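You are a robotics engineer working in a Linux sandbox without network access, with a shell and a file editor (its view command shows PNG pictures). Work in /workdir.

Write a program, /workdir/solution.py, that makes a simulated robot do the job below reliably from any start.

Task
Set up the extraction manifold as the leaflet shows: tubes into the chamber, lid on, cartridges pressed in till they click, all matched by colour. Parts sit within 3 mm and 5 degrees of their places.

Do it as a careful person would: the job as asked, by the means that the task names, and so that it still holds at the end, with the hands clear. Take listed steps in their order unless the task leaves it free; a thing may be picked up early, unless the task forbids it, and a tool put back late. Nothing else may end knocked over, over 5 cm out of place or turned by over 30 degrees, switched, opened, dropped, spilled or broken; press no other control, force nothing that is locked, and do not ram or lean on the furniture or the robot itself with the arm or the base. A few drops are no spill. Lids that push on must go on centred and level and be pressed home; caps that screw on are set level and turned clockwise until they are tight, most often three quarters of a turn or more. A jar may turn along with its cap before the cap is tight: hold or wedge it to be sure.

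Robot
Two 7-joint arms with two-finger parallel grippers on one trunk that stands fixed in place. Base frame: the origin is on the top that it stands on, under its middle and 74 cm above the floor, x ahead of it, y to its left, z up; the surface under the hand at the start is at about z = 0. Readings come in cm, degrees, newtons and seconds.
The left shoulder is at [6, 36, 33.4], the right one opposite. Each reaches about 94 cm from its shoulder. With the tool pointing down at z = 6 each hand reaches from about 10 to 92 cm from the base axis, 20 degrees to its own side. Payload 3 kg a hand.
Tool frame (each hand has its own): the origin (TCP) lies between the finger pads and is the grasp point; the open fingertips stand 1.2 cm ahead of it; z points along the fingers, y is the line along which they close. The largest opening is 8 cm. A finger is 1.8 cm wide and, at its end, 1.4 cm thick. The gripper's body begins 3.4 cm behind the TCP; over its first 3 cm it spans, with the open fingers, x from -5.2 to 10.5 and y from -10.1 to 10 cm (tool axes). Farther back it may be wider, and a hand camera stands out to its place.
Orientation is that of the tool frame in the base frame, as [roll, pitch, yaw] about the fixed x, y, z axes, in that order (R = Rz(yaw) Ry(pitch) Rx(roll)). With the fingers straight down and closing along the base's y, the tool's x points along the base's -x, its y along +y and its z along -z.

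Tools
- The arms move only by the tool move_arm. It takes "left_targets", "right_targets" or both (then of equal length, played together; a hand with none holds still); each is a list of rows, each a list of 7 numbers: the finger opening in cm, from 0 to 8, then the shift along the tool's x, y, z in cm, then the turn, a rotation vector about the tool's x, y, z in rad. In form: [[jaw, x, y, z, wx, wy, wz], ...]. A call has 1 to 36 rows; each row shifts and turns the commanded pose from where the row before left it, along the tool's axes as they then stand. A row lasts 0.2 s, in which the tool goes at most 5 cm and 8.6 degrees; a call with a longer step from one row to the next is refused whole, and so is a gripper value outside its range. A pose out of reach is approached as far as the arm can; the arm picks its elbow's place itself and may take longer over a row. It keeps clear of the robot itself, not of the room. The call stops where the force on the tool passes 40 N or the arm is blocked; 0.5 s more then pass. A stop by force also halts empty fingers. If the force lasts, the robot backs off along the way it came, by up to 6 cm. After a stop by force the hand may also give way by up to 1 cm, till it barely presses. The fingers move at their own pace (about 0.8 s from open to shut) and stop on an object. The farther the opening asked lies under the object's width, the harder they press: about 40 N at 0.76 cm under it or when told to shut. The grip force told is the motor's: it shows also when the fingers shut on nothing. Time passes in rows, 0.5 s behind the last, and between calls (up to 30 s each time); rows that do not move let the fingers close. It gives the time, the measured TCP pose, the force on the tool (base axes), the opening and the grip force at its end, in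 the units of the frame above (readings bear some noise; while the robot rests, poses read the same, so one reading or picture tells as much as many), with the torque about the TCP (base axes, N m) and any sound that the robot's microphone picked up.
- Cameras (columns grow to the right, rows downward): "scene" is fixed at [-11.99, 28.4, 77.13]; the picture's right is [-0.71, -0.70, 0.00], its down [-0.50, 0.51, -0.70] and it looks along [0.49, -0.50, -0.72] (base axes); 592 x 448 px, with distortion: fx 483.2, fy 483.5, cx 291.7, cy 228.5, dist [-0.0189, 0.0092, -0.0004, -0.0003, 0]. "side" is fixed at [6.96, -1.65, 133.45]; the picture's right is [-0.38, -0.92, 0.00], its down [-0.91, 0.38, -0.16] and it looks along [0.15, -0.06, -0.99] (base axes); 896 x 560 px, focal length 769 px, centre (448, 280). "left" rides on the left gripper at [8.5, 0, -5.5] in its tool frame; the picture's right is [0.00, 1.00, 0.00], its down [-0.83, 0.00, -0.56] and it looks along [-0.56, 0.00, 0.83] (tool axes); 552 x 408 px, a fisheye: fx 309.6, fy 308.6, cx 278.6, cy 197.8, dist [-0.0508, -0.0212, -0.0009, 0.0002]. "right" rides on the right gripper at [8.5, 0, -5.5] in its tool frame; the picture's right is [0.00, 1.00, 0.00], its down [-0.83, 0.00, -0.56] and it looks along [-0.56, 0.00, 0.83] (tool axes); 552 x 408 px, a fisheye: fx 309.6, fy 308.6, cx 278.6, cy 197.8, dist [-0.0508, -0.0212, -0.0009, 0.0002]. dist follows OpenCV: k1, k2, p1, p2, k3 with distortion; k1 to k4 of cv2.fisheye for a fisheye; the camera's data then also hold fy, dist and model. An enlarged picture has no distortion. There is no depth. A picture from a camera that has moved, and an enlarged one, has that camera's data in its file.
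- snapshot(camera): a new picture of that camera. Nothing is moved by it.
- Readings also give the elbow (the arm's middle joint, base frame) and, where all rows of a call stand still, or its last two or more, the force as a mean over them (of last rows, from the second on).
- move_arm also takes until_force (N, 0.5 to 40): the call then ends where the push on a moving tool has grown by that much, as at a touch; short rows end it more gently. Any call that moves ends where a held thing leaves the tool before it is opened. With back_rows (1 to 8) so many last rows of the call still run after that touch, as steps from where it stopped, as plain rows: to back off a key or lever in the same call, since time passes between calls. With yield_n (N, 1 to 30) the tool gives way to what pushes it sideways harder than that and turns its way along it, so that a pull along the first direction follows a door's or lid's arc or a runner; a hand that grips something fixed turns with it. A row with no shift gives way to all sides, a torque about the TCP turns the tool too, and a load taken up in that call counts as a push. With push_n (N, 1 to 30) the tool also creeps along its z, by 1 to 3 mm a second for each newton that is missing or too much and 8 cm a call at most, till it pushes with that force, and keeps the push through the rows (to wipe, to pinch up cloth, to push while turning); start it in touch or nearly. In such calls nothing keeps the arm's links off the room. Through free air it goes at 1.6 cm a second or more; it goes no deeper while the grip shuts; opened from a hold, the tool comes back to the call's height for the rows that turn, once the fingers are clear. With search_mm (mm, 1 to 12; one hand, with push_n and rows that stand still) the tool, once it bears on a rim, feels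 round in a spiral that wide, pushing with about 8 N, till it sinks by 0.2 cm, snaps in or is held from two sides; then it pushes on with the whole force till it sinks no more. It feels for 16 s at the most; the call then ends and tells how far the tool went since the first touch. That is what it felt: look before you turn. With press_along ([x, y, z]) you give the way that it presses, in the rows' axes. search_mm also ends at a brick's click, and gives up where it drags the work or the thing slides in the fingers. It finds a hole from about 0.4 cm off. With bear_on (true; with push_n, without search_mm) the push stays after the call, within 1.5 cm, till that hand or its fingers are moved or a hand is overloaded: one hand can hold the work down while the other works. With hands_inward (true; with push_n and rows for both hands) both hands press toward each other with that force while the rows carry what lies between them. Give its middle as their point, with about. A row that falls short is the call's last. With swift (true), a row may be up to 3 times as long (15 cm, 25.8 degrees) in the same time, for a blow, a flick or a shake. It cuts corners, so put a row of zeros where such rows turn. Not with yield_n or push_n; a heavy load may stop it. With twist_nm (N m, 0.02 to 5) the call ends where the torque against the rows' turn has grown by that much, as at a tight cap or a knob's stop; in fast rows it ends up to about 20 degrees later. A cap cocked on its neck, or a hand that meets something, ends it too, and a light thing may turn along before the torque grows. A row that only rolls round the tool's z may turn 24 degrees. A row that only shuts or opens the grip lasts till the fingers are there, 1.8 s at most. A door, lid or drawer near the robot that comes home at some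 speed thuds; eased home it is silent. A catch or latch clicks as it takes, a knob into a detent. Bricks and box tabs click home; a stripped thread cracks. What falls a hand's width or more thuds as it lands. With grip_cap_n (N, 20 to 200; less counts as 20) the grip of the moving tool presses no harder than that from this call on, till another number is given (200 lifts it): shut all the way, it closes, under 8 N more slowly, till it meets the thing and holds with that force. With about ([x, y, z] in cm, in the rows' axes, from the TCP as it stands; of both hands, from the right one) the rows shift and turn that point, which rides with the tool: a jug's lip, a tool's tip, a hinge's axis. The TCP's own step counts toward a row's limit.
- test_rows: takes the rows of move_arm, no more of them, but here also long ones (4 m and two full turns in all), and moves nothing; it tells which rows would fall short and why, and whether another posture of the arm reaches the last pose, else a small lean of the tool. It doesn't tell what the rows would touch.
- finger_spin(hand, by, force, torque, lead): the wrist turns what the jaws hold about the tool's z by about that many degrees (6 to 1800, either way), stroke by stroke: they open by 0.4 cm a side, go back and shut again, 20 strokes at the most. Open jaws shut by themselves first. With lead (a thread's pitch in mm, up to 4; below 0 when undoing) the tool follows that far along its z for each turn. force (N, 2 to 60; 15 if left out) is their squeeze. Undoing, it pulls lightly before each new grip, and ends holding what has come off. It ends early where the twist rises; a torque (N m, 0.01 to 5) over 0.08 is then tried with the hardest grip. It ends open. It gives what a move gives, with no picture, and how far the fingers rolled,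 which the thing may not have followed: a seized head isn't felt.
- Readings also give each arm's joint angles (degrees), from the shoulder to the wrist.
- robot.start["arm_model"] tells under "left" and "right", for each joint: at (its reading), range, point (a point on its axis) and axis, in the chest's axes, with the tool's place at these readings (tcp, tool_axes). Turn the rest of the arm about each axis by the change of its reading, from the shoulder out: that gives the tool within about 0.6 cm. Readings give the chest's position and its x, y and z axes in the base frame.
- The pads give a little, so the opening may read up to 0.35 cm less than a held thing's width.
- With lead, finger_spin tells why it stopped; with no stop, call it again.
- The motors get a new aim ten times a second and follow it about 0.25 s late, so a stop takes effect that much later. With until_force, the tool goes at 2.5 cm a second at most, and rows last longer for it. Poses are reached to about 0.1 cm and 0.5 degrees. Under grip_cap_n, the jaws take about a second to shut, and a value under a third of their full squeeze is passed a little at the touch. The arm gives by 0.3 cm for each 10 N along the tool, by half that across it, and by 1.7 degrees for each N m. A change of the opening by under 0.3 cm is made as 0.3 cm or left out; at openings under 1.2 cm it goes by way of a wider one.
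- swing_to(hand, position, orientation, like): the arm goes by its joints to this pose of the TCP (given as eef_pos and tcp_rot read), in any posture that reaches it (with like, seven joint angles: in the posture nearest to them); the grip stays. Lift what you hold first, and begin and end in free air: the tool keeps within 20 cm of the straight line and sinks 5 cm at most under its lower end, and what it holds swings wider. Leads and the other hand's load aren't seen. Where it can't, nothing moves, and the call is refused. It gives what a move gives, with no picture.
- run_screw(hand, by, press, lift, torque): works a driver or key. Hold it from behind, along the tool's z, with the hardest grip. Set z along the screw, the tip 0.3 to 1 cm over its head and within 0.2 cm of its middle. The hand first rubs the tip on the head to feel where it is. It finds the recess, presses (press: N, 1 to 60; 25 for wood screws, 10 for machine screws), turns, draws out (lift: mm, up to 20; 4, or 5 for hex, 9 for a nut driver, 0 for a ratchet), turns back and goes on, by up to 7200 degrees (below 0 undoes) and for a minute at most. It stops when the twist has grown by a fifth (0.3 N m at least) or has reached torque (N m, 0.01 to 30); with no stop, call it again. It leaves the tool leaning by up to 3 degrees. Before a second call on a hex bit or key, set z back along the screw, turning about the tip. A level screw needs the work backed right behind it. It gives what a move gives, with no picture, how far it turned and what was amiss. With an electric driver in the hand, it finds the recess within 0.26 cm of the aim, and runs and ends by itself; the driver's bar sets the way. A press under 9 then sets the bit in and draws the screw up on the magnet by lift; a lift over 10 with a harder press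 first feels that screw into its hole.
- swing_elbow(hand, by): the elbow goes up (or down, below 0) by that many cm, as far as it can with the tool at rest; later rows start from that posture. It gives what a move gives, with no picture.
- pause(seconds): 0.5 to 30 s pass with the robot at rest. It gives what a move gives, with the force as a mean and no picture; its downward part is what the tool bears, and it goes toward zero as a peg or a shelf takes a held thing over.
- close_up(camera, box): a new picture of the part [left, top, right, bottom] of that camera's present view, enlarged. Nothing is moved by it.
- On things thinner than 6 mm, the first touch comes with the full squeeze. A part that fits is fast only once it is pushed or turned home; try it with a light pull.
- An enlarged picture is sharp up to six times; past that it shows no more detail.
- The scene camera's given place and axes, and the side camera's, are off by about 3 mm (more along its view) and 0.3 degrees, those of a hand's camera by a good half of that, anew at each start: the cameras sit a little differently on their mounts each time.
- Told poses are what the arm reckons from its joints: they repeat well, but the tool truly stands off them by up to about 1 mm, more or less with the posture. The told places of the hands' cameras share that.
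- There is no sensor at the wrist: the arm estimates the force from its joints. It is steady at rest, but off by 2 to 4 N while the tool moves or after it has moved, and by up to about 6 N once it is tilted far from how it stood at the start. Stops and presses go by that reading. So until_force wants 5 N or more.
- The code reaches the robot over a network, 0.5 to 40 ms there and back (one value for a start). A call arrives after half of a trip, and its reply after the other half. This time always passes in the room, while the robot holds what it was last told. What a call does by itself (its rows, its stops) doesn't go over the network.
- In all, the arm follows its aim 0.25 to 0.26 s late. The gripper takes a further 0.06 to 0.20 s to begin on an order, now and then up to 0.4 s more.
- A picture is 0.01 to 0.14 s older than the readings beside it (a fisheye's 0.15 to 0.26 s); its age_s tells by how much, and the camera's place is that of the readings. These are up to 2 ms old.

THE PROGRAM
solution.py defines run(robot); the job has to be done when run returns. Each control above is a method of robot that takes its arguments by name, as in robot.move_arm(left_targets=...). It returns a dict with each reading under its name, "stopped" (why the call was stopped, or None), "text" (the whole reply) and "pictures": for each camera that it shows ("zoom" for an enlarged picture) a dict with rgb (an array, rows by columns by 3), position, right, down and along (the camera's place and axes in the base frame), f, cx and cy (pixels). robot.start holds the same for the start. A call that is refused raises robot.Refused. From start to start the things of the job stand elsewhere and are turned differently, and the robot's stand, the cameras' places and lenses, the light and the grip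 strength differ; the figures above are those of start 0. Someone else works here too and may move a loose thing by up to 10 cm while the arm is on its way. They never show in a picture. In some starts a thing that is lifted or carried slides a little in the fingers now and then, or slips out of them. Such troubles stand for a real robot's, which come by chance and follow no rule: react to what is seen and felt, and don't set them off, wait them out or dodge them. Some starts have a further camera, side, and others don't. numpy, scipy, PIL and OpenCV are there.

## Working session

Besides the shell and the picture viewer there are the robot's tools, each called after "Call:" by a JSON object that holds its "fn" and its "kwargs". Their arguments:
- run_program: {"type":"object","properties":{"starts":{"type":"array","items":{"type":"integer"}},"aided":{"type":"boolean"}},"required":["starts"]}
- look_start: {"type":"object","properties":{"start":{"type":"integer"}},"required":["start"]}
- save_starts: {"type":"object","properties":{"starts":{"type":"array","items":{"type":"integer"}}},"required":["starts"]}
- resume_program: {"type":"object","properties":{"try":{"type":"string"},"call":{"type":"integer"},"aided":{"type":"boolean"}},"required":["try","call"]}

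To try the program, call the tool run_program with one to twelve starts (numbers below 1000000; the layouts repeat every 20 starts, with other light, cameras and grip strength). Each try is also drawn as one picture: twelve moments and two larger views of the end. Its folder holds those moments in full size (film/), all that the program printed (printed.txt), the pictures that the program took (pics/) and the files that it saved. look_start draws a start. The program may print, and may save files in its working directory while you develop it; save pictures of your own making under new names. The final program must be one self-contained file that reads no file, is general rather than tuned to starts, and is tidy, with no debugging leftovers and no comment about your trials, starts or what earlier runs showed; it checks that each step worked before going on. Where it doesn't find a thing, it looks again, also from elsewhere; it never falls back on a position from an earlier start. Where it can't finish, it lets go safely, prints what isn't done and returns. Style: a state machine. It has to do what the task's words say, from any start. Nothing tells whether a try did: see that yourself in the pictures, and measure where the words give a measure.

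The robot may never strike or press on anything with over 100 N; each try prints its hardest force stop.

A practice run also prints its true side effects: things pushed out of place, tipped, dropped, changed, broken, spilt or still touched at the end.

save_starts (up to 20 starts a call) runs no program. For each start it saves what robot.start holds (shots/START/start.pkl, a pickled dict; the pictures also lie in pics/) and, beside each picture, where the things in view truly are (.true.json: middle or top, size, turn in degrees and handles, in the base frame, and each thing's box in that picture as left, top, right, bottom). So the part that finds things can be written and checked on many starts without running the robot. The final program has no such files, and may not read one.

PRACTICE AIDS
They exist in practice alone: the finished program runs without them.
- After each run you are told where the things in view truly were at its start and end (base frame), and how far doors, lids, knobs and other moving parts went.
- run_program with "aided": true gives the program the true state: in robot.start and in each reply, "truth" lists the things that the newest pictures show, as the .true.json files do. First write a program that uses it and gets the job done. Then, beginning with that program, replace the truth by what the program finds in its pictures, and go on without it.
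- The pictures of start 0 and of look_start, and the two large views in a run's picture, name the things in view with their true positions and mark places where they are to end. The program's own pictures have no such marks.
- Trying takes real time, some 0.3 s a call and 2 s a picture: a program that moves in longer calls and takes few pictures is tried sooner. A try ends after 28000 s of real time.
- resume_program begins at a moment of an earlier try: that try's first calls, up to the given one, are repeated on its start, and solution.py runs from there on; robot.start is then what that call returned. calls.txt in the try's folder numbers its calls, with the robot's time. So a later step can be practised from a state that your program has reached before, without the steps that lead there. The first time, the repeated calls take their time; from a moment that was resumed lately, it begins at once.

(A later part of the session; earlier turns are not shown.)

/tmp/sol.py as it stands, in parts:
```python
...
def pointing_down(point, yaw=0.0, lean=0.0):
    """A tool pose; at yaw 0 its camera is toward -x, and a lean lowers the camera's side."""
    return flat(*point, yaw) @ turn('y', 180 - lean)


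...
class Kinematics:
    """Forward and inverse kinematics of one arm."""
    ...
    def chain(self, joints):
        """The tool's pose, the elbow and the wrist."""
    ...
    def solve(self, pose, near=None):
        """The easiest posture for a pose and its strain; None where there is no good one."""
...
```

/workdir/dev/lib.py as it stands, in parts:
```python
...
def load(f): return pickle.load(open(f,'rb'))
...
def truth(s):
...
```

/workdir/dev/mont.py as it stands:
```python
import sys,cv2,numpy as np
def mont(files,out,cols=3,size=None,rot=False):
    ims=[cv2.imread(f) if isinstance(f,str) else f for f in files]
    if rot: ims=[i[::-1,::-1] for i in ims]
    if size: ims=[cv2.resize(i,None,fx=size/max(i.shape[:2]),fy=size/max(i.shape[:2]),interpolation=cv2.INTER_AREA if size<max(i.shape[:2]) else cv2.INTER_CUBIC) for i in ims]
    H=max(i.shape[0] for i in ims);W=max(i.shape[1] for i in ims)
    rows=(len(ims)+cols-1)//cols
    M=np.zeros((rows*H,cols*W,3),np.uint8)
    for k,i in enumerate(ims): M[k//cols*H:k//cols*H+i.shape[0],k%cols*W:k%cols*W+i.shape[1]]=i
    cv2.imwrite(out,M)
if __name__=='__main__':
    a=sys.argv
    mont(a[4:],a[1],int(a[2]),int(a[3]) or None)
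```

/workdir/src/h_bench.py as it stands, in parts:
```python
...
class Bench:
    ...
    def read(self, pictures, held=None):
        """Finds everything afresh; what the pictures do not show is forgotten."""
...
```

```bash
cd /workdir && cut -c1-200 runs/014_start0/log.txt | head -220
```

```text
== PREPARE  #0 real 0
   #1 t1 r  n4  [ 40.91 -38.13  48.  ] F [1.1, -1.3, 0.4] w 8.0  
   #2 t3 l  n4  [48.36 -2.37 48.05] F [-0.8, 2.8, -1.4] w 8.0  
   #3 t5 r  n10  [ 40.94 -52.28  63.92] F [1.0, -0.3, 0.1] w 8.0  
   #4 t10 l  n22  [40.99 52.27 63.9 ] F [-2.0, 1.0, -1.5] w 8.0  
== SURVEY  #4 real 5
   #5 t14 r  n17  [ 34.18 -45.99  37.91] F [-0.9, -2.3, 1.5] w 8.0  
  fit0 pads p[7, 8] share 0.96 hits 115 moved 0.24/0.0 [-0.06 -0.14 -0.18|z -0.000 -0.000 1.00|yaw 0.0] 
   #10 t17 r  n8  [ 33.85 -25.97  38.1 ] F [1.0, -2.2, 0.2] w 8.0  
   #13 t21 r  n8  [34.06 -5.9  38.06] F [-0.6, -2.3, 0.3] w 8.0  
   #16 t24 r  n8  [33.91 13.99 38.1 ] F [0.5, -2.1, 1.1] w 8.0  
   #19 t30 r  n23  [ 40.84 -52.19  64.07] F [1.6, -0.7, 0.6] w 8.0  
   #20 t34 l  n16  [34.07 46.   37.93] F [-0.4, 3.8, 0.5] w 8.0  
  fit1 pads p[22, 23] share 0.92 hits 111 moved 0.22/0.1 [-0.06 0.03 -0.21|z 0.000 0.001 1.00|yaw 0.1] 
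   #25 t37 l  n8  [33.94 26.01 37.94] F [-0.5, 2.0, -0.7] w 8.0  
   #28 t41 l  n8  [34.04  5.88 37.97] F [-2.1, 3.2, -0.9] w 8.0  
   #31 t44 l  n8  [ 34.07 -14.01  38.01] F [-1.9, 2.5, -2.0] w 8.0  
  read [9, 12, 15, 18, 24, 27, 30, 33] 16s
     chamber [33.12 -14.55 0.03|z 0.000 -0.003 1.00|yaw -1.1]
     leaflet [49.41 -2.59 0.00|z 0.000 0.000 1.00|yaw -3.0]
     tray [30.13 -33.12 -0.05|z 0.001 0.002 1.00|yaw 71.2]
     tube holder [30.34 9.63 -0.09|z 0.002 -0.005 1.00|yaw 115.3]
     blue tube [31.32 7.72 8.32|z 0.013 0.020 1.00|yaw -0.0]
     green tube [27.55 15.65 8.32|z 0.015 -0.007 1.00|yaw 0.0]
     yellow tube [33.19 3.74 8.34|z 0.010 0.037 1.00|yaw -0.0]
     red tube [29.40 11.68 8.34|z 0.001 0.001 1.00|yaw 0.0]
     lid [28.63 -32.62 0.81|z -0.000 -0.001 1.00|yaw -108.9]
     blue cartridge [37.20 -28.61 8.33|z -0.003 0.005 1.00|yaw 0.0]
     green cartridge [35.77 -32.77 8.34|z -0.006 -0.016 1.00|yaw -0.0]
     yellow cartridge [34.34 -36.92 8.34|z -0.006 -0.006 1.00|yaw -0.0]
     red cartridge [32.94 -41.09 8.33|z -0.000 -0.012 1.00|yaw -0.0]
== CHOOSE  #33 real 44
  pick yellow tube left tilt 0 depth 0.4 open 3.2 regrip False [33.18 3.73 7.94|z -0.010 -0.037 -1.00|yaw 150.0]
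== INSPECT yellow tube #33 real 46
   #34 t67 l  n16  [35.6   8.3  14.85] F [-1.3, 1.7, -2.3] w 8.0  
   #37 t69 l  n3  [30.68 -0.5  15.16] F [-1.2, 1.8, 0.1] w 8.0  
  fit2 yellow tube p[36, 39] share 0.74 hits 89 moved 0.14/2.3 [33.09 3.64 8.29|z 0.009 -0.004 1.00|yaw -0.0] ERR [-0.04 -0.04 -0.06] tilt 0.6/0
  pick yellow tube left tilt 0 depth 0.4 open 3.2 regrip False [33.09 3.64 7.89|z -0.009 0.004 -1.00|yaw 150.0]
== FETCH yellow tube #39 real 58
   #40 t71 l  n2  [33.18  3.67 12.88] F [-1.7, 4.4, -1.3] w 3.23  
   #41 t72 l  n3 {'until_force': 9} [33.08  3.58 11.36] F [0.3, 1.8, -1.3] w 3.23  
  fit3 yellow tube p[43] share 0.91 hits 55 moved 0.21/0.5 [33.00 3.68 8.47|z 0.014 -0.010 1.00|yaw -0.0] ERR [-0.16  0.02  0.12] tilt 1.0/0
  fit4 yellow tube p[36, 39, 43] share 0.76 hits 136 moved 0.18/0.4 [33.08 3.63 8.32|z 0.007 -0.011 1.00|yaw -0.0] ERR [-0.05 -0.02 -0.03] tilt 0.8/0
   #44 t75 l  n7 {'until_force': 9} [33.11  3.64  7.91] F [-1.0, 2.1, -2.3] w 3.23  
   #45 t76 l  n1  [33.11  3.64  7.91] F [-0.8, 2.2, -2.2] w 1.54  
   #46 t78 l  n5  [33.06  3.67 10.95] F [-0.4, 2.7, -0.7] w 1.54  
   #47 t80 l  n6  [33.08  3.77 18.65] F [1.6, 0.9, -0.3] w 1.54  
== CHOOSE yellow tube #47 real 65
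== ALIGN yellow tube #47 real 65
   #48 t82 l  n11  [ 31.07 -14.62  18.81] F [-0.5, 1.8, -0.6] w 1.5  
  fit5 yellow tube p[50] share 0.84 hits 43 moved 0.10/0.4 [31.05 -14.65 19.17|z 0.002 0.004 1.00|yaw -106.1] ERR [-0.06 -0.07  0.02] tilt 0.3/1
  fit6 chamber p[50] share 0.81 hits 207 moved 0.12/0.1 [33.12 -14.66 0.02|z -0.000 0.001 1.00|yaw -0.9] ERR [-0.03 -0.08  0.02] tilt 0.1/0
   #51 t87 l  n16 {'until_force': 9} [ 31.2  -14.55  12.75] F [-2.1, 2.2, -0.3] w 1.5  
  fit7 yellow tube p[53] share 0.89 hits 45 moved 0.06/0.2 [31.22 -14.55 13.15|z -0.005 -0.002 1.00|yaw -75.9] ERR [-0.06  0.06 -0.  ] tilt 0.3/1
  fit8 chamber p[53] share 0.59 hits 146 moved 0.02/0.1 [33.11 -14.65 0.01|z 0.000 0.001 1.00|yaw -0.9] ERR [-0.04 -0.08  0.01] tilt 0.1/0
   #54 t89 l  n2 {'until_force': 9} [ 31.13 -14.61  12.77] F [-2.2, 1.0, -1.4] w 1.5  
  fit9 yellow tube p[56] share 0.90 hits 46 moved 0.03/0.3 [31.13 -14.63 13.16|z 0.002 0.005 1.00|yaw -75.9] ERR [-0.08 -0.05  0.01] tilt 0.3/1
  fit10 chamber p[56] share 0.60 hits 146 moved 0.02/0.1 [33.10 -14.66 0.02|z -0.000 0.001 1.00|yaw -0.9] ERR [-0.05 -0.08  0.02] tilt 0.0/0
== INSERT yellow tube #56 real 82
  height 4.59
   #57 t96 l  n27 {'until_force': 6} [ 31.09 -14.6    8.12] F [-0.3, 3.6, 0.1] w 1.5 stopped in row 25 (left hand): the force on the tool changed by as much as was asked; the commanded pose now l 
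  height -0.07
  height -0.07
   #58 t97 l  n1  [ 31.09 -14.61   8.12] F [-0.2, 3.7, -0.2] w 2.21  
   #59 t99 l  n7 {'until_force': 9} [ 31.12 -14.6   11.65] F [-0.9, 1.2, -2.7] w 2.21  
== CHECK yellow tube #59 real 91
   #60 t100 l  n1  [ 31.11 -14.56  12.76] F [-1.1, 1.5, -0.9] w 2.21  
   #61 t102 l  n2  [ 35.98 -13.38  15.62] F [-1.6, -0.6, -1.1] w 8.0  
   #64 t104 l  n3  [ 26.2  -15.75  15.63] F [0.9, 3.5, -1.7] w 8.0  
  fit11 chamber p[63, 66] share 0.70 hits 340 moved 0.03/0.1 [33.12 -14.67 0.01|z -0.001 0.001 1.00|yaw -1.0] ERR [-0.04 -0.09  0.01] tilt 0.1/0
  fit12 yellow tube p[63, 66] share 0.70 hits 103 moved 0.07/1.3 [31.10 -14.67 8.44|z 0.014 -0.014 1.00|yaw -75.9] ERR [-0.05 -0.02 -0.11] tilt 1.1/0
== CHOOSE yellow tube #66 real 95
  pick green tube right tilt -10 depth 0.4 open 3.2 regrip False [27.54 15.65 7.92|z -0.060 -0.161 -0.99|yaw -104.8]
== INSPECT green tube #66 real 96
   #67 t113 l  n30  [41.03 52.39 63.81] F [-1.6, 1.6, -1.4] w 8.0  
   #68 t119 r  n30  [23.04 17.52 14.96] F [1.6, -1.8, 0.4] w 8.0  
   #71 t122 r  n3  [32.63 15.13 14.94] F [0.0, -2.6, 0.6] w 8.0  
  fit13 green tube p[70, 73] share 0.61 hits 73 moved 0.09/1.1 [27.52 15.56 8.34|z 0.006 0.010 1.00|yaw 0.0] ERR [ 0.   -0.07 -0.01] tilt 0.7/0
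  pick green tube right tilt -10 depth 0.4 open 3.2 regrip False [27.52 15.56 7.94|z -0.051 -0.178 -0.98|yaw -105.0]
== FETCH green tube #73 real 106
   #74 t124 r  n2  [27.64 15.98 12.98] F [1.4, -0.8, 0.3] w 3.2  
   #75 t126 r  n4 {'until_force': 9} [27.65 15.99 11.33] F [1.4, -0.8, 1.4] w 3.2  
  fit14 green tube p[77] share 0.69 hits 40 moved 0.11/0.5 [27.49 15.52 8.43|z 0.011 0.017 1.00|yaw -0.0] ERR [-0.05 -0.14  0.08] tilt 1.2/0
  fit15 green tube p[70, 73, 77] share 0.60 hits 106 moved 0.08/0.7 [27.51 15.55 8.36|z 0.003 0.007 1.00|yaw 0.0] ERR [-0.   -0.08  0.01] tilt 0.4/0
   #78 t129 r  n7 {'until_force': 9} [27.51 15.56  7.95] F [-0.1, -0.3, 2.4] w 3.2  
   #79 t130 r  n1  [27.51 15.55  7.95] F [1.2, -1.3, 1.5] w 1.5  
   #80 t132 r  n6  [27.49 15.59 10.97] F [0.0, -2.3, -1.7] w 1.5  
   #81 t133 r  n6  [27.5  15.64 18.77] F [0.4, -0.5, -0.8] w 1.5  
== CHOOSE green tube #81 real 115
== ALIGN green tube #81 real 115
   #82 t137 r  n14  [ 35.04 -14.69  18.58] F [0.2, -0.8, 0.6] w 1.5  
  fit16 green tube p[84] share 0.72 hits 36 moved 0.07/0.1 [35.01 -14.71 19.03|z -0.009 0.002 1.00|yaw 73.9] ERR [-0.05 -0.11  0.08] tilt 0.5/1
  fit17 chamber p[84] share 0.82 hits 209 moved 0.11/0.2 [33.17 -14.57 -0.01|z 0.000 -0.001 1.00|yaw -1.1] ERR [ 0.02 -0.01 -0.01] tilt 0.0/0
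   #85 t143 r  n22 {'until_force': 9} [ 35.2  -14.66  12.68] F [0.8, -1.0, 1.2] w 1.5  
  fit18 green tube p[87] share 0.78 hits 39 moved 0.06/0.5 [35.10 -14.65 13.19|z -0.005 -0.008 1.00|yaw -0.8] ERR [-0.08 -0.02  0.14] tilt 0.6/0
  fit19 chamber p[87] share 0.72 hits 158 moved 0.03/0.1 [33.19 -14.59 -0.02|z -0.001 -0.000 1.00|yaw -1.2] ERR [ 0.04 -0.03 -0.02] tilt 0.0/0
== INSERT green tube #87 real 130
  height 4.67
   #88 t149 r  n27 {'until_force': 6} [ 35.22 -14.65   8.15] F [-1.0, -1.4, 1.7] w 1.5 stopped in row 25 (right hand): the force on the tool changed by as much as was asked; the commanded pose now  
  height 0.12
  height 0.12
   #89 t150 r  n1  [ 35.25 -14.62   8.16] F [0.3, -1.6, 0.2] w 2.21  
   #90 t152 r  n7 {'until_force': 9} [ 35.25 -14.67  11.6 ] F [-0.6, -2.5, -0.5] w 2.21  
== CHECK green tube #90 real 140
   #91 t153 r  n1  [ 35.25 -14.63  12.93] F [-0.9, -0.4, -0.2] w 2.21  
   #92 t154 r  n2  [35.71 -9.63 15.56] F [1.0, -1.7, 0.7] w 8.0  
   #95 t157 r  n3  [ 35.44 -19.71  15.5 ] F [0.3, -1.0, 0.3] w 8.0  
  fit20 chamber p[94, 97] share 0.78 hits 377 moved 0.02/0.1 [33.20 -14.58 -0.00|z 0.000 -0.001 1.00|yaw -1.2] ERR [ 0.05 -0.03 -0.  ] tilt 0.1/0
  fit21 green tube p[94, 97] share 0.46 hits 68 moved 0.11/3.4 [35.09 -14.54 8.62|z -0.045 0.037 1.00|yaw -0.7] ERR [ 0.15 -0.09  0.08] tilt 3.3/0
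== CHOOSE green tube #97 real 144
  pick blue tube right tilt 0 depth 0.4 open 3.2 regrip False [31.31 7.71 7.92|z -0.013 -0.020 -1.00|yaw 150.0]
== INSPECT blue tube #97 real 145
   #98 t162 r  n13  [33.91 12.16 14.66] F [1.8, -1.6, 1.1] w 8.0  
   #101 t164 r  n3  [28.82  3.43 15.01] F [-0.5, 0.3, 1.3] w 8.0  
  fit22 blue tube p[100, 103] share 0.73 hits 87 moved 0.10/1.2 [31.32 7.66 8.24|z 0.012 -0.001 1.00|yaw -0.0] ERR [ 0.07 -0.03 -0.11] tilt 0.7/0
  pick blue tube right tilt 0 depth 0.4 open 3.2 regrip False [31.31 7.66 7.84|z -0.012 0.001 -1.00|yaw 150.0]
== FETCH blue tube #103 real 149
   #104 t166 r  n2  [31.38  7.73 12.84] F [-0.1, -2.3, 1.9] w 3.26  
   #105 t168 r  n4 {'until_force': 9} [31.32  7.67 11.31] F [0.9, -0.8, 2.0] w 3.26  
  fit23 blue tube p[107] share 0.85 hits 51 moved 0.17/0.9 [31.22 7.70 8.37|z 0.013 -0.016 1.00|yaw -0.0] ERR [-0.03  0.07  0.02] tilt 1.2/0
  fit24 blue tube p[100, 103, 107] share 0.70 hits 125 moved 0.15/0.8 [31.30 7.66 8.25|z 0.009 -0.002 1.00|yaw -0.0] ERR [ 0.07 -0.03 -0.1 ] tilt 0.5/0
   #108 t171 r  n7 {'until_force': 9} [31.34  7.6   7.9 ] F [0.7, -1.8, 1.0] w 3.26  
   #109 t172 r  n1  [31.3   7.61  7.9 ] F [0.5, -1.1, 1.4] w 1.54  
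   #110 t173 r  n5  [31.31  7.57 10.94] F [1.2, -1.1, -1.4] w 1.54  
   #111 t175 r  n6  [31.35  7.51 18.74] F [1.1, -0.8, -0.2] w 1.54  
== CHOOSE blue tube #111 real 157
== ALIGN blue tube #111 real 157
   #112 t183 r  n36  [ 39.18 -12.81  18.88] F [0.1, 0.8, -0.4] w 1.54  
   #113 t184 r  n4  [ 39.13 -14.66  18.62] F [-1.1, -0.4, 1.5] w 1.54  
  fit25 blue tube p[115] share 0.78 hits 41 moved 0.21/0.8 [39.31 -14.68 19.15|z 0.013 -0.005 1.00|yaw 179.2] ERR [0.16 0.04 0.1 ] tilt 0.8/0
  fit26 chamber p[115] share 0.43 hits 95 moved 0.06/0.1 [33.15 -14.59 0.03|z 0.001 -0.000 1.00|yaw -1.2] ERR [ 0.01 -0.03  0.03] tilt 0.1/0
   #116 t189 r  n16 {'until_force': 9} [ 39.01 -14.79  12.65] F [0.0, -1.8, 1.6] w 1.54  
  fit27 blue tube p[118] share 0.79 hits 41 moved 0.06/0.4 [39.19 -14.70 13.21|z 0.006 0.003 1.00|yaw -151.5] ERR [0.17 0.09 0.16] tilt 0.4/0
  fit28 chamber p[118] share 0.48 hits 94 moved 0.05/0.1 [33.17 -14.64 0.01|z 0.000 0.000 1.00|yaw -1.1] ERR [ 0.02 -0.07  0.01] tilt 0.0/0
== INSERT blue tube #118 real 173
  height 4.65
   #119 t196 r  n27 {'until_force': 6} [ 39.14 -14.75   8.09] F [-0.2, -1.2, 1.6] w 1.54 stopped in row 25 (right hand): the force on the tool changed by as much as was asked; the commanded pose now  
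  height 0.08
  height 0.08
   #120 t197 r  n1  [ 39.14 -14.75   8.09] F [0.3, -1.2, 1.8] w 2.21  
   #121 t199 r  n8 {'until_force': 9} [ 39.07 -14.83  11.61] F [0.0, -1.8, -0.7] w 2.21  
== CHECK blue tube #121 real 182
   #122 t200 r  n1  [ 39.04 -14.84  12.83] F [0.8, -1.3, 0.7] w 2.21  
   #123 t201 r  n2  [ 41.45 -19.25  15.59] F [-0.9, -0.9, 1.5] w 7.97  
   #126 t204 r  n3  [ 36.61 -10.33  15.46] F [1.0, -2.2, 2.0] w 7.97  
  fit29 chamber p[125, 128] share 0.53 hits 248 moved 0.02/0.1 [33.18 -14.63 0.00|z 0.001 0.001 1.00|yaw -1.2] ERR [ 0.03 -0.06  0.  ] tilt 0.0/0
  fit30 blue tube p[125, 128] share 0.54 hits 79 moved 0.21/1.8 [39.18 -14.74 8.52|z 0.008 0.034 1.00|yaw -151.5] ERR [ 0.05 -0.17 -0.03] tilt 2.0/0
== CHOOSE blue tube #128 real 187
  pick red tube left tilt 0 depth 0.4 open 3.2 regrip False [29.40 11.68 7.94|z -0.001 -0.001 -1.00|yaw -180.0]
== INSPECT red tube #128 real 187
   #129 t213 r  n36  [ 52.49 -36.95  46.  ] F [-0.9, -0.5, 0.8] w 7.97  
   #130 t218 r  n21  [ 40.79 -52.27  64.08] F [1.4, -1.7, 0.4] w 7.97  
   #131 t223 l  n24  [29.37 14.65 14.81] F [1.3, 2.4, 0.7] w 8.0  
   #134 t225 l  n2  [29.41  6.64 14.83] F [0.9, 1.0, -2.0] w 8.0  
  fit31 red tube p[133, 136] share 0.73 hits 88 moved 0.11/0.9 [29.32 11.63 8.29|z 0.016 0.003 1.00|yaw -0.0] ERR [-0.04  0.02 -0.06] tilt 1.0/0
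  pick red tube left tilt 0 depth 0.4 open 3.2 regrip False [29.32 11.63 7.89|z -0.016 -0.003 -1.00|yaw 180.0]
== FETCH red tube #136 real 199
   #137 t227 l  n2  [29.36 11.64 12.88] F [-0.5, 1.3, -2.5] w 3.14  
   #138 t228 l  n3 {'until_force': 9} [29.37 11.72 11.32] F [-1.6, 1.2, -0.9] w 3.14  
  fit32 red tube p[140] share 0.93 hits 56 moved 0.18/0.2 [29.23 11.63 8.45|z 0.020 0.002 1.00|yaw -0.0] ERR [-0.14  0.02  0.1 ] tilt 1.1/0
  fit33 red tube p[133, 136, 140] share 0.75 hits 134 moved 0.10/0.5 [29.28 11.62 8.37|z 0.012 -0.002 1.00|yaw -0.0] ERR [-0.06  0.02  0.02] tilt 0.7/0
   #141 t231 l  n7 {'until_force': 9} [29.31 11.54  7.96] F [-0.5, 0.3, -2.2] w 3.14  
   #142 t232 l  n1  [29.26 11.59  7.96] F [-1.7, 1.4, -0.3] w 1.54  
   #143 t234 l  n6  [29.28 11.56 11.03] F [-0.4, 1.5, -0.2] w 1.5  
   #144 t236 l  n6  [29.31 11.55 18.62] F [1.3, -0.3, -0.2] w 1.5  
== CHOOSE red tube #144 real 206
== ALIGN red tube #144 real 206
   #145 t239 l  n14  [ 27.18 -14.57  18.8 ] F [-1.4, 1.6, -1.2] w 1.5  
  fit34 red tube p[147] share 0.81 hits 41 moved 0.10/0.2 [27.21 -14.47 19.27|z 0.001 0.001 1.00|yaw -1.2] ERR [-0.2   0.02  0.12] tilt 0.1/0
  fit35 chamber p[147] share 0.49 hits 109 moved 0.08/0.2 [33.11 -14.62 0.01|z -0.000 -0.000 1.00|yaw -1.0] ERR [-0.04 -0.05  0.01] tilt 0.0/0
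   #148 t243 l  n14 {'until_force': 9} [ 27.11 -14.59  12.67] F [-0.6, 4.0, 1.1] w 1.5  
  fit36 red tube p[150] share 0.78 hits 40 moved 0.01/0.1 [27.03 -14.58 13.16|z -0.002 0.002 1.00|yaw -1.2] ERR [-0.26  0.01  0.11] tilt 0.2/0
  fit37 chamber p[150] share 0.39 hits 87 moved 0.05/0.0 [33.08 -14.65 0.03|z 0.000 0.000 1.00|yaw -1.1] ERR [-0.07 -0.08  0.03] tilt 0.0/0
== INSERT red tube #150 real 218
  height 4.57
   #151 t250 l  n27 {'until_force': 6} [ 27.11 -14.59   8.17] F [-0.6, 1.7, -1.0] w 1.5 stopped in row 26 (left hand): the force on the tool changed by as much as was asked; the commanded pose now l 
  height 0.06
  height 0.06
   #152 t252 l  n1  [ 27.17 -14.54   8.17] F [-0.6, 1.6, 0.5] w 2.21  
   #153 t254 l  n8 {'until_force': 9} [ 27.13 -14.55  11.72] F [-2.4, 2.8, -0.3] w 2.21  
== CHECK red tube #153 real 227
   #154 t254 l  n1  [ 27.1  -14.54  12.79] F [0.4, 2.7, -1.1] w 2.21  
   #155 t256 l  n2  [27.19 -9.53 15.57] F [-0.4, 2.1, -0.2] w 7.97  
   #158 t258 l  n3  [ 26.99 -19.62  15.52] F [-0.3, 2.0, -1.0] w 7.97  
  fit38 chamber p[157, 160] share 0.55 hits 269 moved 0.05/0.1 [33.13 -14.67 -0.02|z -0.000 0.001 1.00|yaw -1.1] ERR [-0.03 -0.09 -0.02] tilt 0.1/0
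  fit39 red tube p[157, 160] share 0.55 hits 81 moved 0.10/1.4 [27.06 -14.56 8.56|z -0.010 -0.025 1.00|yaw -1.2] ERR [-0.01  0.03  0.01] tilt 1.5/0
== CHOOSE red tube #160 real 231
  pick lid left tilt -10 depth -4.1 open 6.6 regrip False [28.63 -32.62 4.91|z 0.164 -0.056 -0.98|yaw -18.9]
== INSPECT lid #160 real 231
   #161 t266 l  n30  [ 25.96 -33.23  15.21] F [-0.4, 1.5, -2.0] w 7.97  
   #162 t267 l  n3  [ 25.93 -33.21  25.24] F [0.0, 1.4, -2.0] w 7.97  
!! TROUBLE inspect the left arm refused a move: it found no way there; nothing moved
== RECOVER lid #162 real 236
   #163 t269 l  n4  [ 25.51 -33.12  28.72] F [0.7, 2.7, -3.4] w 7.97  
== SURVEY lid #163 real 236
   #164 t276 l  n36  [27.41 46.15 40.76] F [-1.7, 2.8, -1.3] w 7.97  
   #165 t277 l  n2  [23.92 46.06 37.91] F [-1.7, 1.4, -0.5] w 7.97  
!! TROUBLE survey the left hand does not get where it is needed
== RECOVER lid #167 real 242
   #168 t280 l  n4  [23.9  45.99 41.5 ] F [-0.8, 1.7, -0.5] w 7.97  
== SURVEY lid #168 real 242
!! TROUBLE survey the left hand does not get where it is needed
== RECOVER lid #168 real 242
   #169 t281 l  n4  [23.9  46.01 44.98] F [-0.9, 1.6, -1.4] w 7.97  
== SURVEY lid #169 real 243
!! TROUBLE survey the left hand does not get where it is needed
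== RECOVER lid #169 real 243
   #170 t282 l  n4  [23.92 46.01 48.44] F [-1.7, 2.8, -3.1] w 7.97  
== SURVEY lid #170 real 244
!! TROUBLE survey the left hand does not get where it is needed
== RECOVER lid #170 real 244
   #171 t284 l  n4  [23.9  46.02 51.99] F [-0.5, 3.1, -2.0] w 7.97  
== SURVEY lid #171 real 244
!! TROUBLE survey the left hand does not get where it is needed
== RECOVER lid #171 real 244
   #172 t285 l  n4  [23.94 45.99 55.53] F [0.0, 1.5, -0.4] w 7.97  
== SURVEY lid #172 real 245
!! TROUBLE survey the left hand does not get where it is needed
== RECOVER lid #172 real 245
   #173 t286 l  n4  [23.97 46.02 58.99] F [-1.6, 2.2, -1.5] w 7.97  
```

View /workdir/runs/014_start0/film.png

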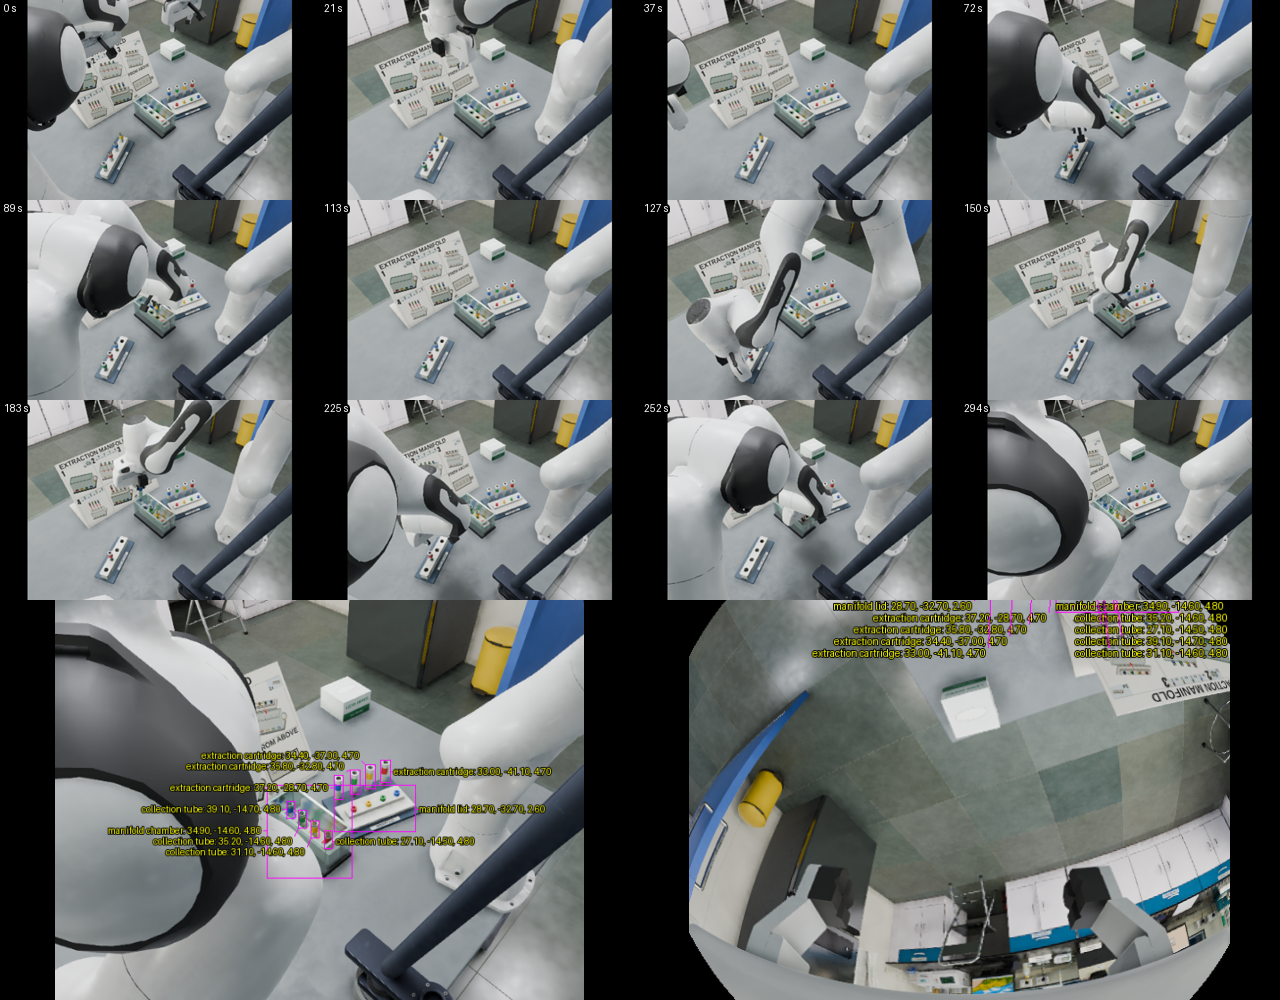

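```bash
cd /workdir && ls runs/014_start0 | head -30; ls runs/014_start0 | wc -l; sed -n '158,170p' runs/014_start0/calls.txt | cut -c1-700; du -sh runs/014_start0
```

```text
calls.txt
film
film.png
fits.pkl
log.txt
p100.pkl
p103.pkl
p107.pkl
p115.pkl
p118.pkl
p12.pkl
p125.pkl
p128.pkl
p133.pkl
p136.pkl
p140.pkl
p147.pkl
p15.pkl
p150.pkl
p157.pkl
p160.pkl
p18.pkl
p22.pkl
p23.pkl
p24.pkl
p27.pkl
p30.pkl
p33.pkl
p36.pkl
p39.pkl
49
158 257.8 s move_arm
159 258.8 s pause
160 258.8 s close_up
161 266.2 s move_arm
162 267.3 s move_arm
163 268.7 s move_arm
164 276.4 s move_arm
165 277.4 s move_arm
166 278.4 s pause
167 278.4 s close_up
168 279.8 s move_arm
169 281.1 s move_arm
170 282.4 s move_arm
29M	runs/014_start0
```

```bash
cd /workdir && export OMP_NUM_THREADS=1 OPENBLAS_NUM_THREADS=1 && cat > /tmp/a.py <<'E'
exec(open('/workdir/dev/lib.py').read())
for s in range(20):
    T=truth(s)
    f=lambda n:' '.join(f"({x['centre'][0]:.0f},{x['centre'][1]:.0f})" for x in T.get(n,[]))
    c=T['manifold chamber'][0]
    print(s,'ch',f('manifold chamber'),c.get('turn',c.get('yaw')),'hold',f('collection tube holder'),'lid',f('manifold lid'),'tray',f('cartridge holder'),'cart',f('extraction cartridge'),'leaf',f('manifold leaflet'))
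st=load('shots/0/start.pkl')
k=Kinematics(st,'left')
print(k.low,k.high)
F=load('runs/014_start0/fits.pkl')
for y in(-28,-33,-38):
    g=pointing_down((26,y,15.2),-18.9+180,-10)
    for yaw in (161,-19):
        g=pointing_down((26,y,15.2),yaw,-10)
        q,s=k.solve(g)
        if q is not None:
            _,e,w=k.chain(q);print(y,yaw,q.round(),s,e,w)
E
python3 /tmp/a.py; cat dev/kin.py | head -40
```

```text
0 ch (35,-15) -1.0 hold (30,10) lid (29,-33) tray (30,-33) cart (37,-29) (36,-33) (34,-37) (33,-41) leaf (59,-12)
1 ch (29,9) 60.0 hold (35,35) lid (28,-19) tray (30,-19) cart (34,-12) (35,-16) (35,-21) (35,-25) leaf (58,12)
2 ch (30,0) -153.0 hold (32,26) lid (24,-29) tray (27,-26) cart (32,-15) (32,-23) (32,-28) (33,-34) leaf (55,8)
3 ch (26,5) -151.0 hold (27,30) lid (23,-22) tray (24,-22) cart (29,-8) (30,-19) (30,-24) (32,-30) leaf (54,16)
4 ch (26,-7) 135.0 hold (24,22) lid (23,-31) tray (25,-31) cart (29,-24) (29,-28) (31,-35) (32,-38) leaf (53,-10)
5 ch (29,6) 158.0 hold (29,30) lid (29,-15) tray (30,-15) cart (36,-9) (36,-14) (35,-18) (34,-28) leaf (57,-2)
6 ch (30,-1) 124.0 hold (31,26) lid (24,-26) tray (26,-26) cart (31,-19) (34,-22) (34,-28) (32,-37) leaf (53,6)
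7 ch (26,-1) -155.0 hold (29,27) lid (23,-26) tray (24,-26) cart (27,-18) (29,-22) (32,-29) (31,-30) leaf (54,-3)
8 ch (32,4) 162.0 hold (32,24) lid (28,-20) tray (30,-20) cart (34,-13) (35,-18) (35,-22) (35,-27) leaf (58,-2)
9 ch (30,-5) -23.0 hold (29,17) lid (23,-29) tray (25,-28) cart (28,-20) (30,-22) (30,-29) (32,-33) leaf (55,-14)
10 ch (34,-4) 88.0 hold (33,23) lid (28,-30) tray (29,-30) cart (34,-23) (36,-30) (34,-32) (34,-36) leaf (60,-10)
11 ch (22,-9) -160.0 hold (23,11) lid (25,-38) tray (26,-38) cart (33,-32) (32,-37) (31,-41) (31,-46) leaf (58,-16)
12 ch (28,-0) 50.0 hold (25,27) lid (24,-26) tray (25,-26) cart (31,-20) (31,-24) (30,-28) (36,-35) leaf (54,-3)
13 ch (31,5) -138.0 hold (27,31) lid (23,-20) tray (24,-20) cart (31,-14) (30,-19) (29,-23) (28,-28) leaf (56,10)
14 ch (28,-3) 162.0 hold (29,26) lid (22,-25) tray (24,-24) cart (28,-18) (29,-22) (29,-26) (30,-31) leaf (56,-3)
15 ch (25,8) -97.0 hold (25,34) lid (23,-16) tray (24,-16) cart (29,-9) (30,-13) (30,-19) (30,-27) leaf (49,-2)
16 ch (24,-3) 171.0 hold (25,23) lid (23,-31) tray (26,-32) cart (30,-25) (31,-31) (31,-35) (30,-40) leaf (54,-3)
17 ch (31,-3) 21.0 hold (31,23) lid (27,-28) tray (29,-27) cart (34,-20) (34,-25) (34,-29) (35,-37) leaf (60,3)
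18 ch (26,1) 86.0 hold (29,28) lid (25,-26) tray (27,-26) cart (32,-17) (33,-20) (32,-28) (34,-38) leaf (52,-4)
19 ch (28,4) -32.0 hold (27,32) lid (23,-20) tray (24,-20) cart (32,-8) (30,-18) (29,-22) (30,-29) leaf (55,5)
[-164.  -99. -164.    6. -164.  -33. -209.] [164.  99. 164. 174. 164. 179. 119.]
-28 161 [  75.   31.   -1.  104.  -12.   40. -116.] 0.012614885706948839 [12.322 13.548 56.23 ] [ 21.584 -18.114  34.916]
-28 -19 [70. 36.  1. 92.  8. 58. 47.] 0.006565584597370765 [14.544 12.177 54.009] [ 25.906 -21.161  36.628]
-33 161 [  77.   39.   -2.   91.  -10.   45. -117.] 0.010183563770340557 [12.2   10.545 52.864] [ 21.434 -23.135  34.892]
-33 -19 [72. 45.  1. 76.  8. 65. 49.] 0.00597404440968645 [14.841  9.18  49.762] [ 26.185 -26.04   36.588]
-38 161 [  77.   48.   -1.   74.  -10.   53. -117.] 0.008195728801787101 [12.627  7.721 48.286] [ 21.434 -28.135  34.892]
-38 -19 [72. 58.  2. 53.  6. 75. 52.] 0.09253866400669672 [15.45   6.238 42.895] [ 26.612 -30.876  36.526]
import numpy as np
from scipy.spatial.transform import Rotation as Rot
def rodr(a,t):
    K=np.array([[0,-a[2],a[1]],[a[2],0,-a[0]],[-a[1],a[0],0]])
    return np.eye(3)+np.sin(t)*K+(1-np.cos(t))*K@K
class Kin:
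    def __init__(s,start,h):
        m=start['arm_model'][h]; c=np.array(start['chest position'])
        s.q0=np.array(m['at']); s.rng=np.array(m['range']); s.P=np.array(m['point'])+c
        s.A=np.array(m['axis']); s.A/=np.linalg.norm(s.A,axis=1)[:,None]
        s.tcp=np.array(m['tcp'])+c; s.R=np.array(m['tool_axes']).T
    def fk(s,q):
        R=np.eye(3);t=np.zeros(3);P=[];A=[]
        for i in range(7):
            p=R@s.P[i]+t;a=R@s.A[i];P.append(p);A.append(a)
            r=rodr(a,np.radians(q[i]-s.q0[i]));R=r@R;t=r@(t-p)+p
        return R@s.tcp+t,R@s.R,np.array(P),np.array(A)
    def ik(s,p,R,q,n=100,margin=2):
        q=np.array(q,float);lo=s.rng[:,0]+margin;hi=s.rng[:,1]-margin
        for _ in range(n):
            x,X,P,A=s.fk(q)
            e=np.r_[p-x,20*Rot.from_matrix(R@X.T).as_rotvec()]
            if np.linalg.norm(e)<0.02: return q,0
            J=np.vstack([np.cross(A,x-P).T,20*A.T])
            free=np.ones(7,bool)
            for _ in range(3):
                Jf=J*free
                d=np.degrees(Jf.T@np.linalg.solve(Jf@Jf.T+1.0*np.eye(6),e))
                bad=((q+d>hi)&(q>=hi-1e-6))|((q+d<lo)&(q<=lo+1e-6))
                if not bad.any():break
                free&=~bad
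            d*=min(1,15/np.abs(d).max())
            q=np.clip(q+d,lo,hi)
        return q,np.linalg.norm(e)
```

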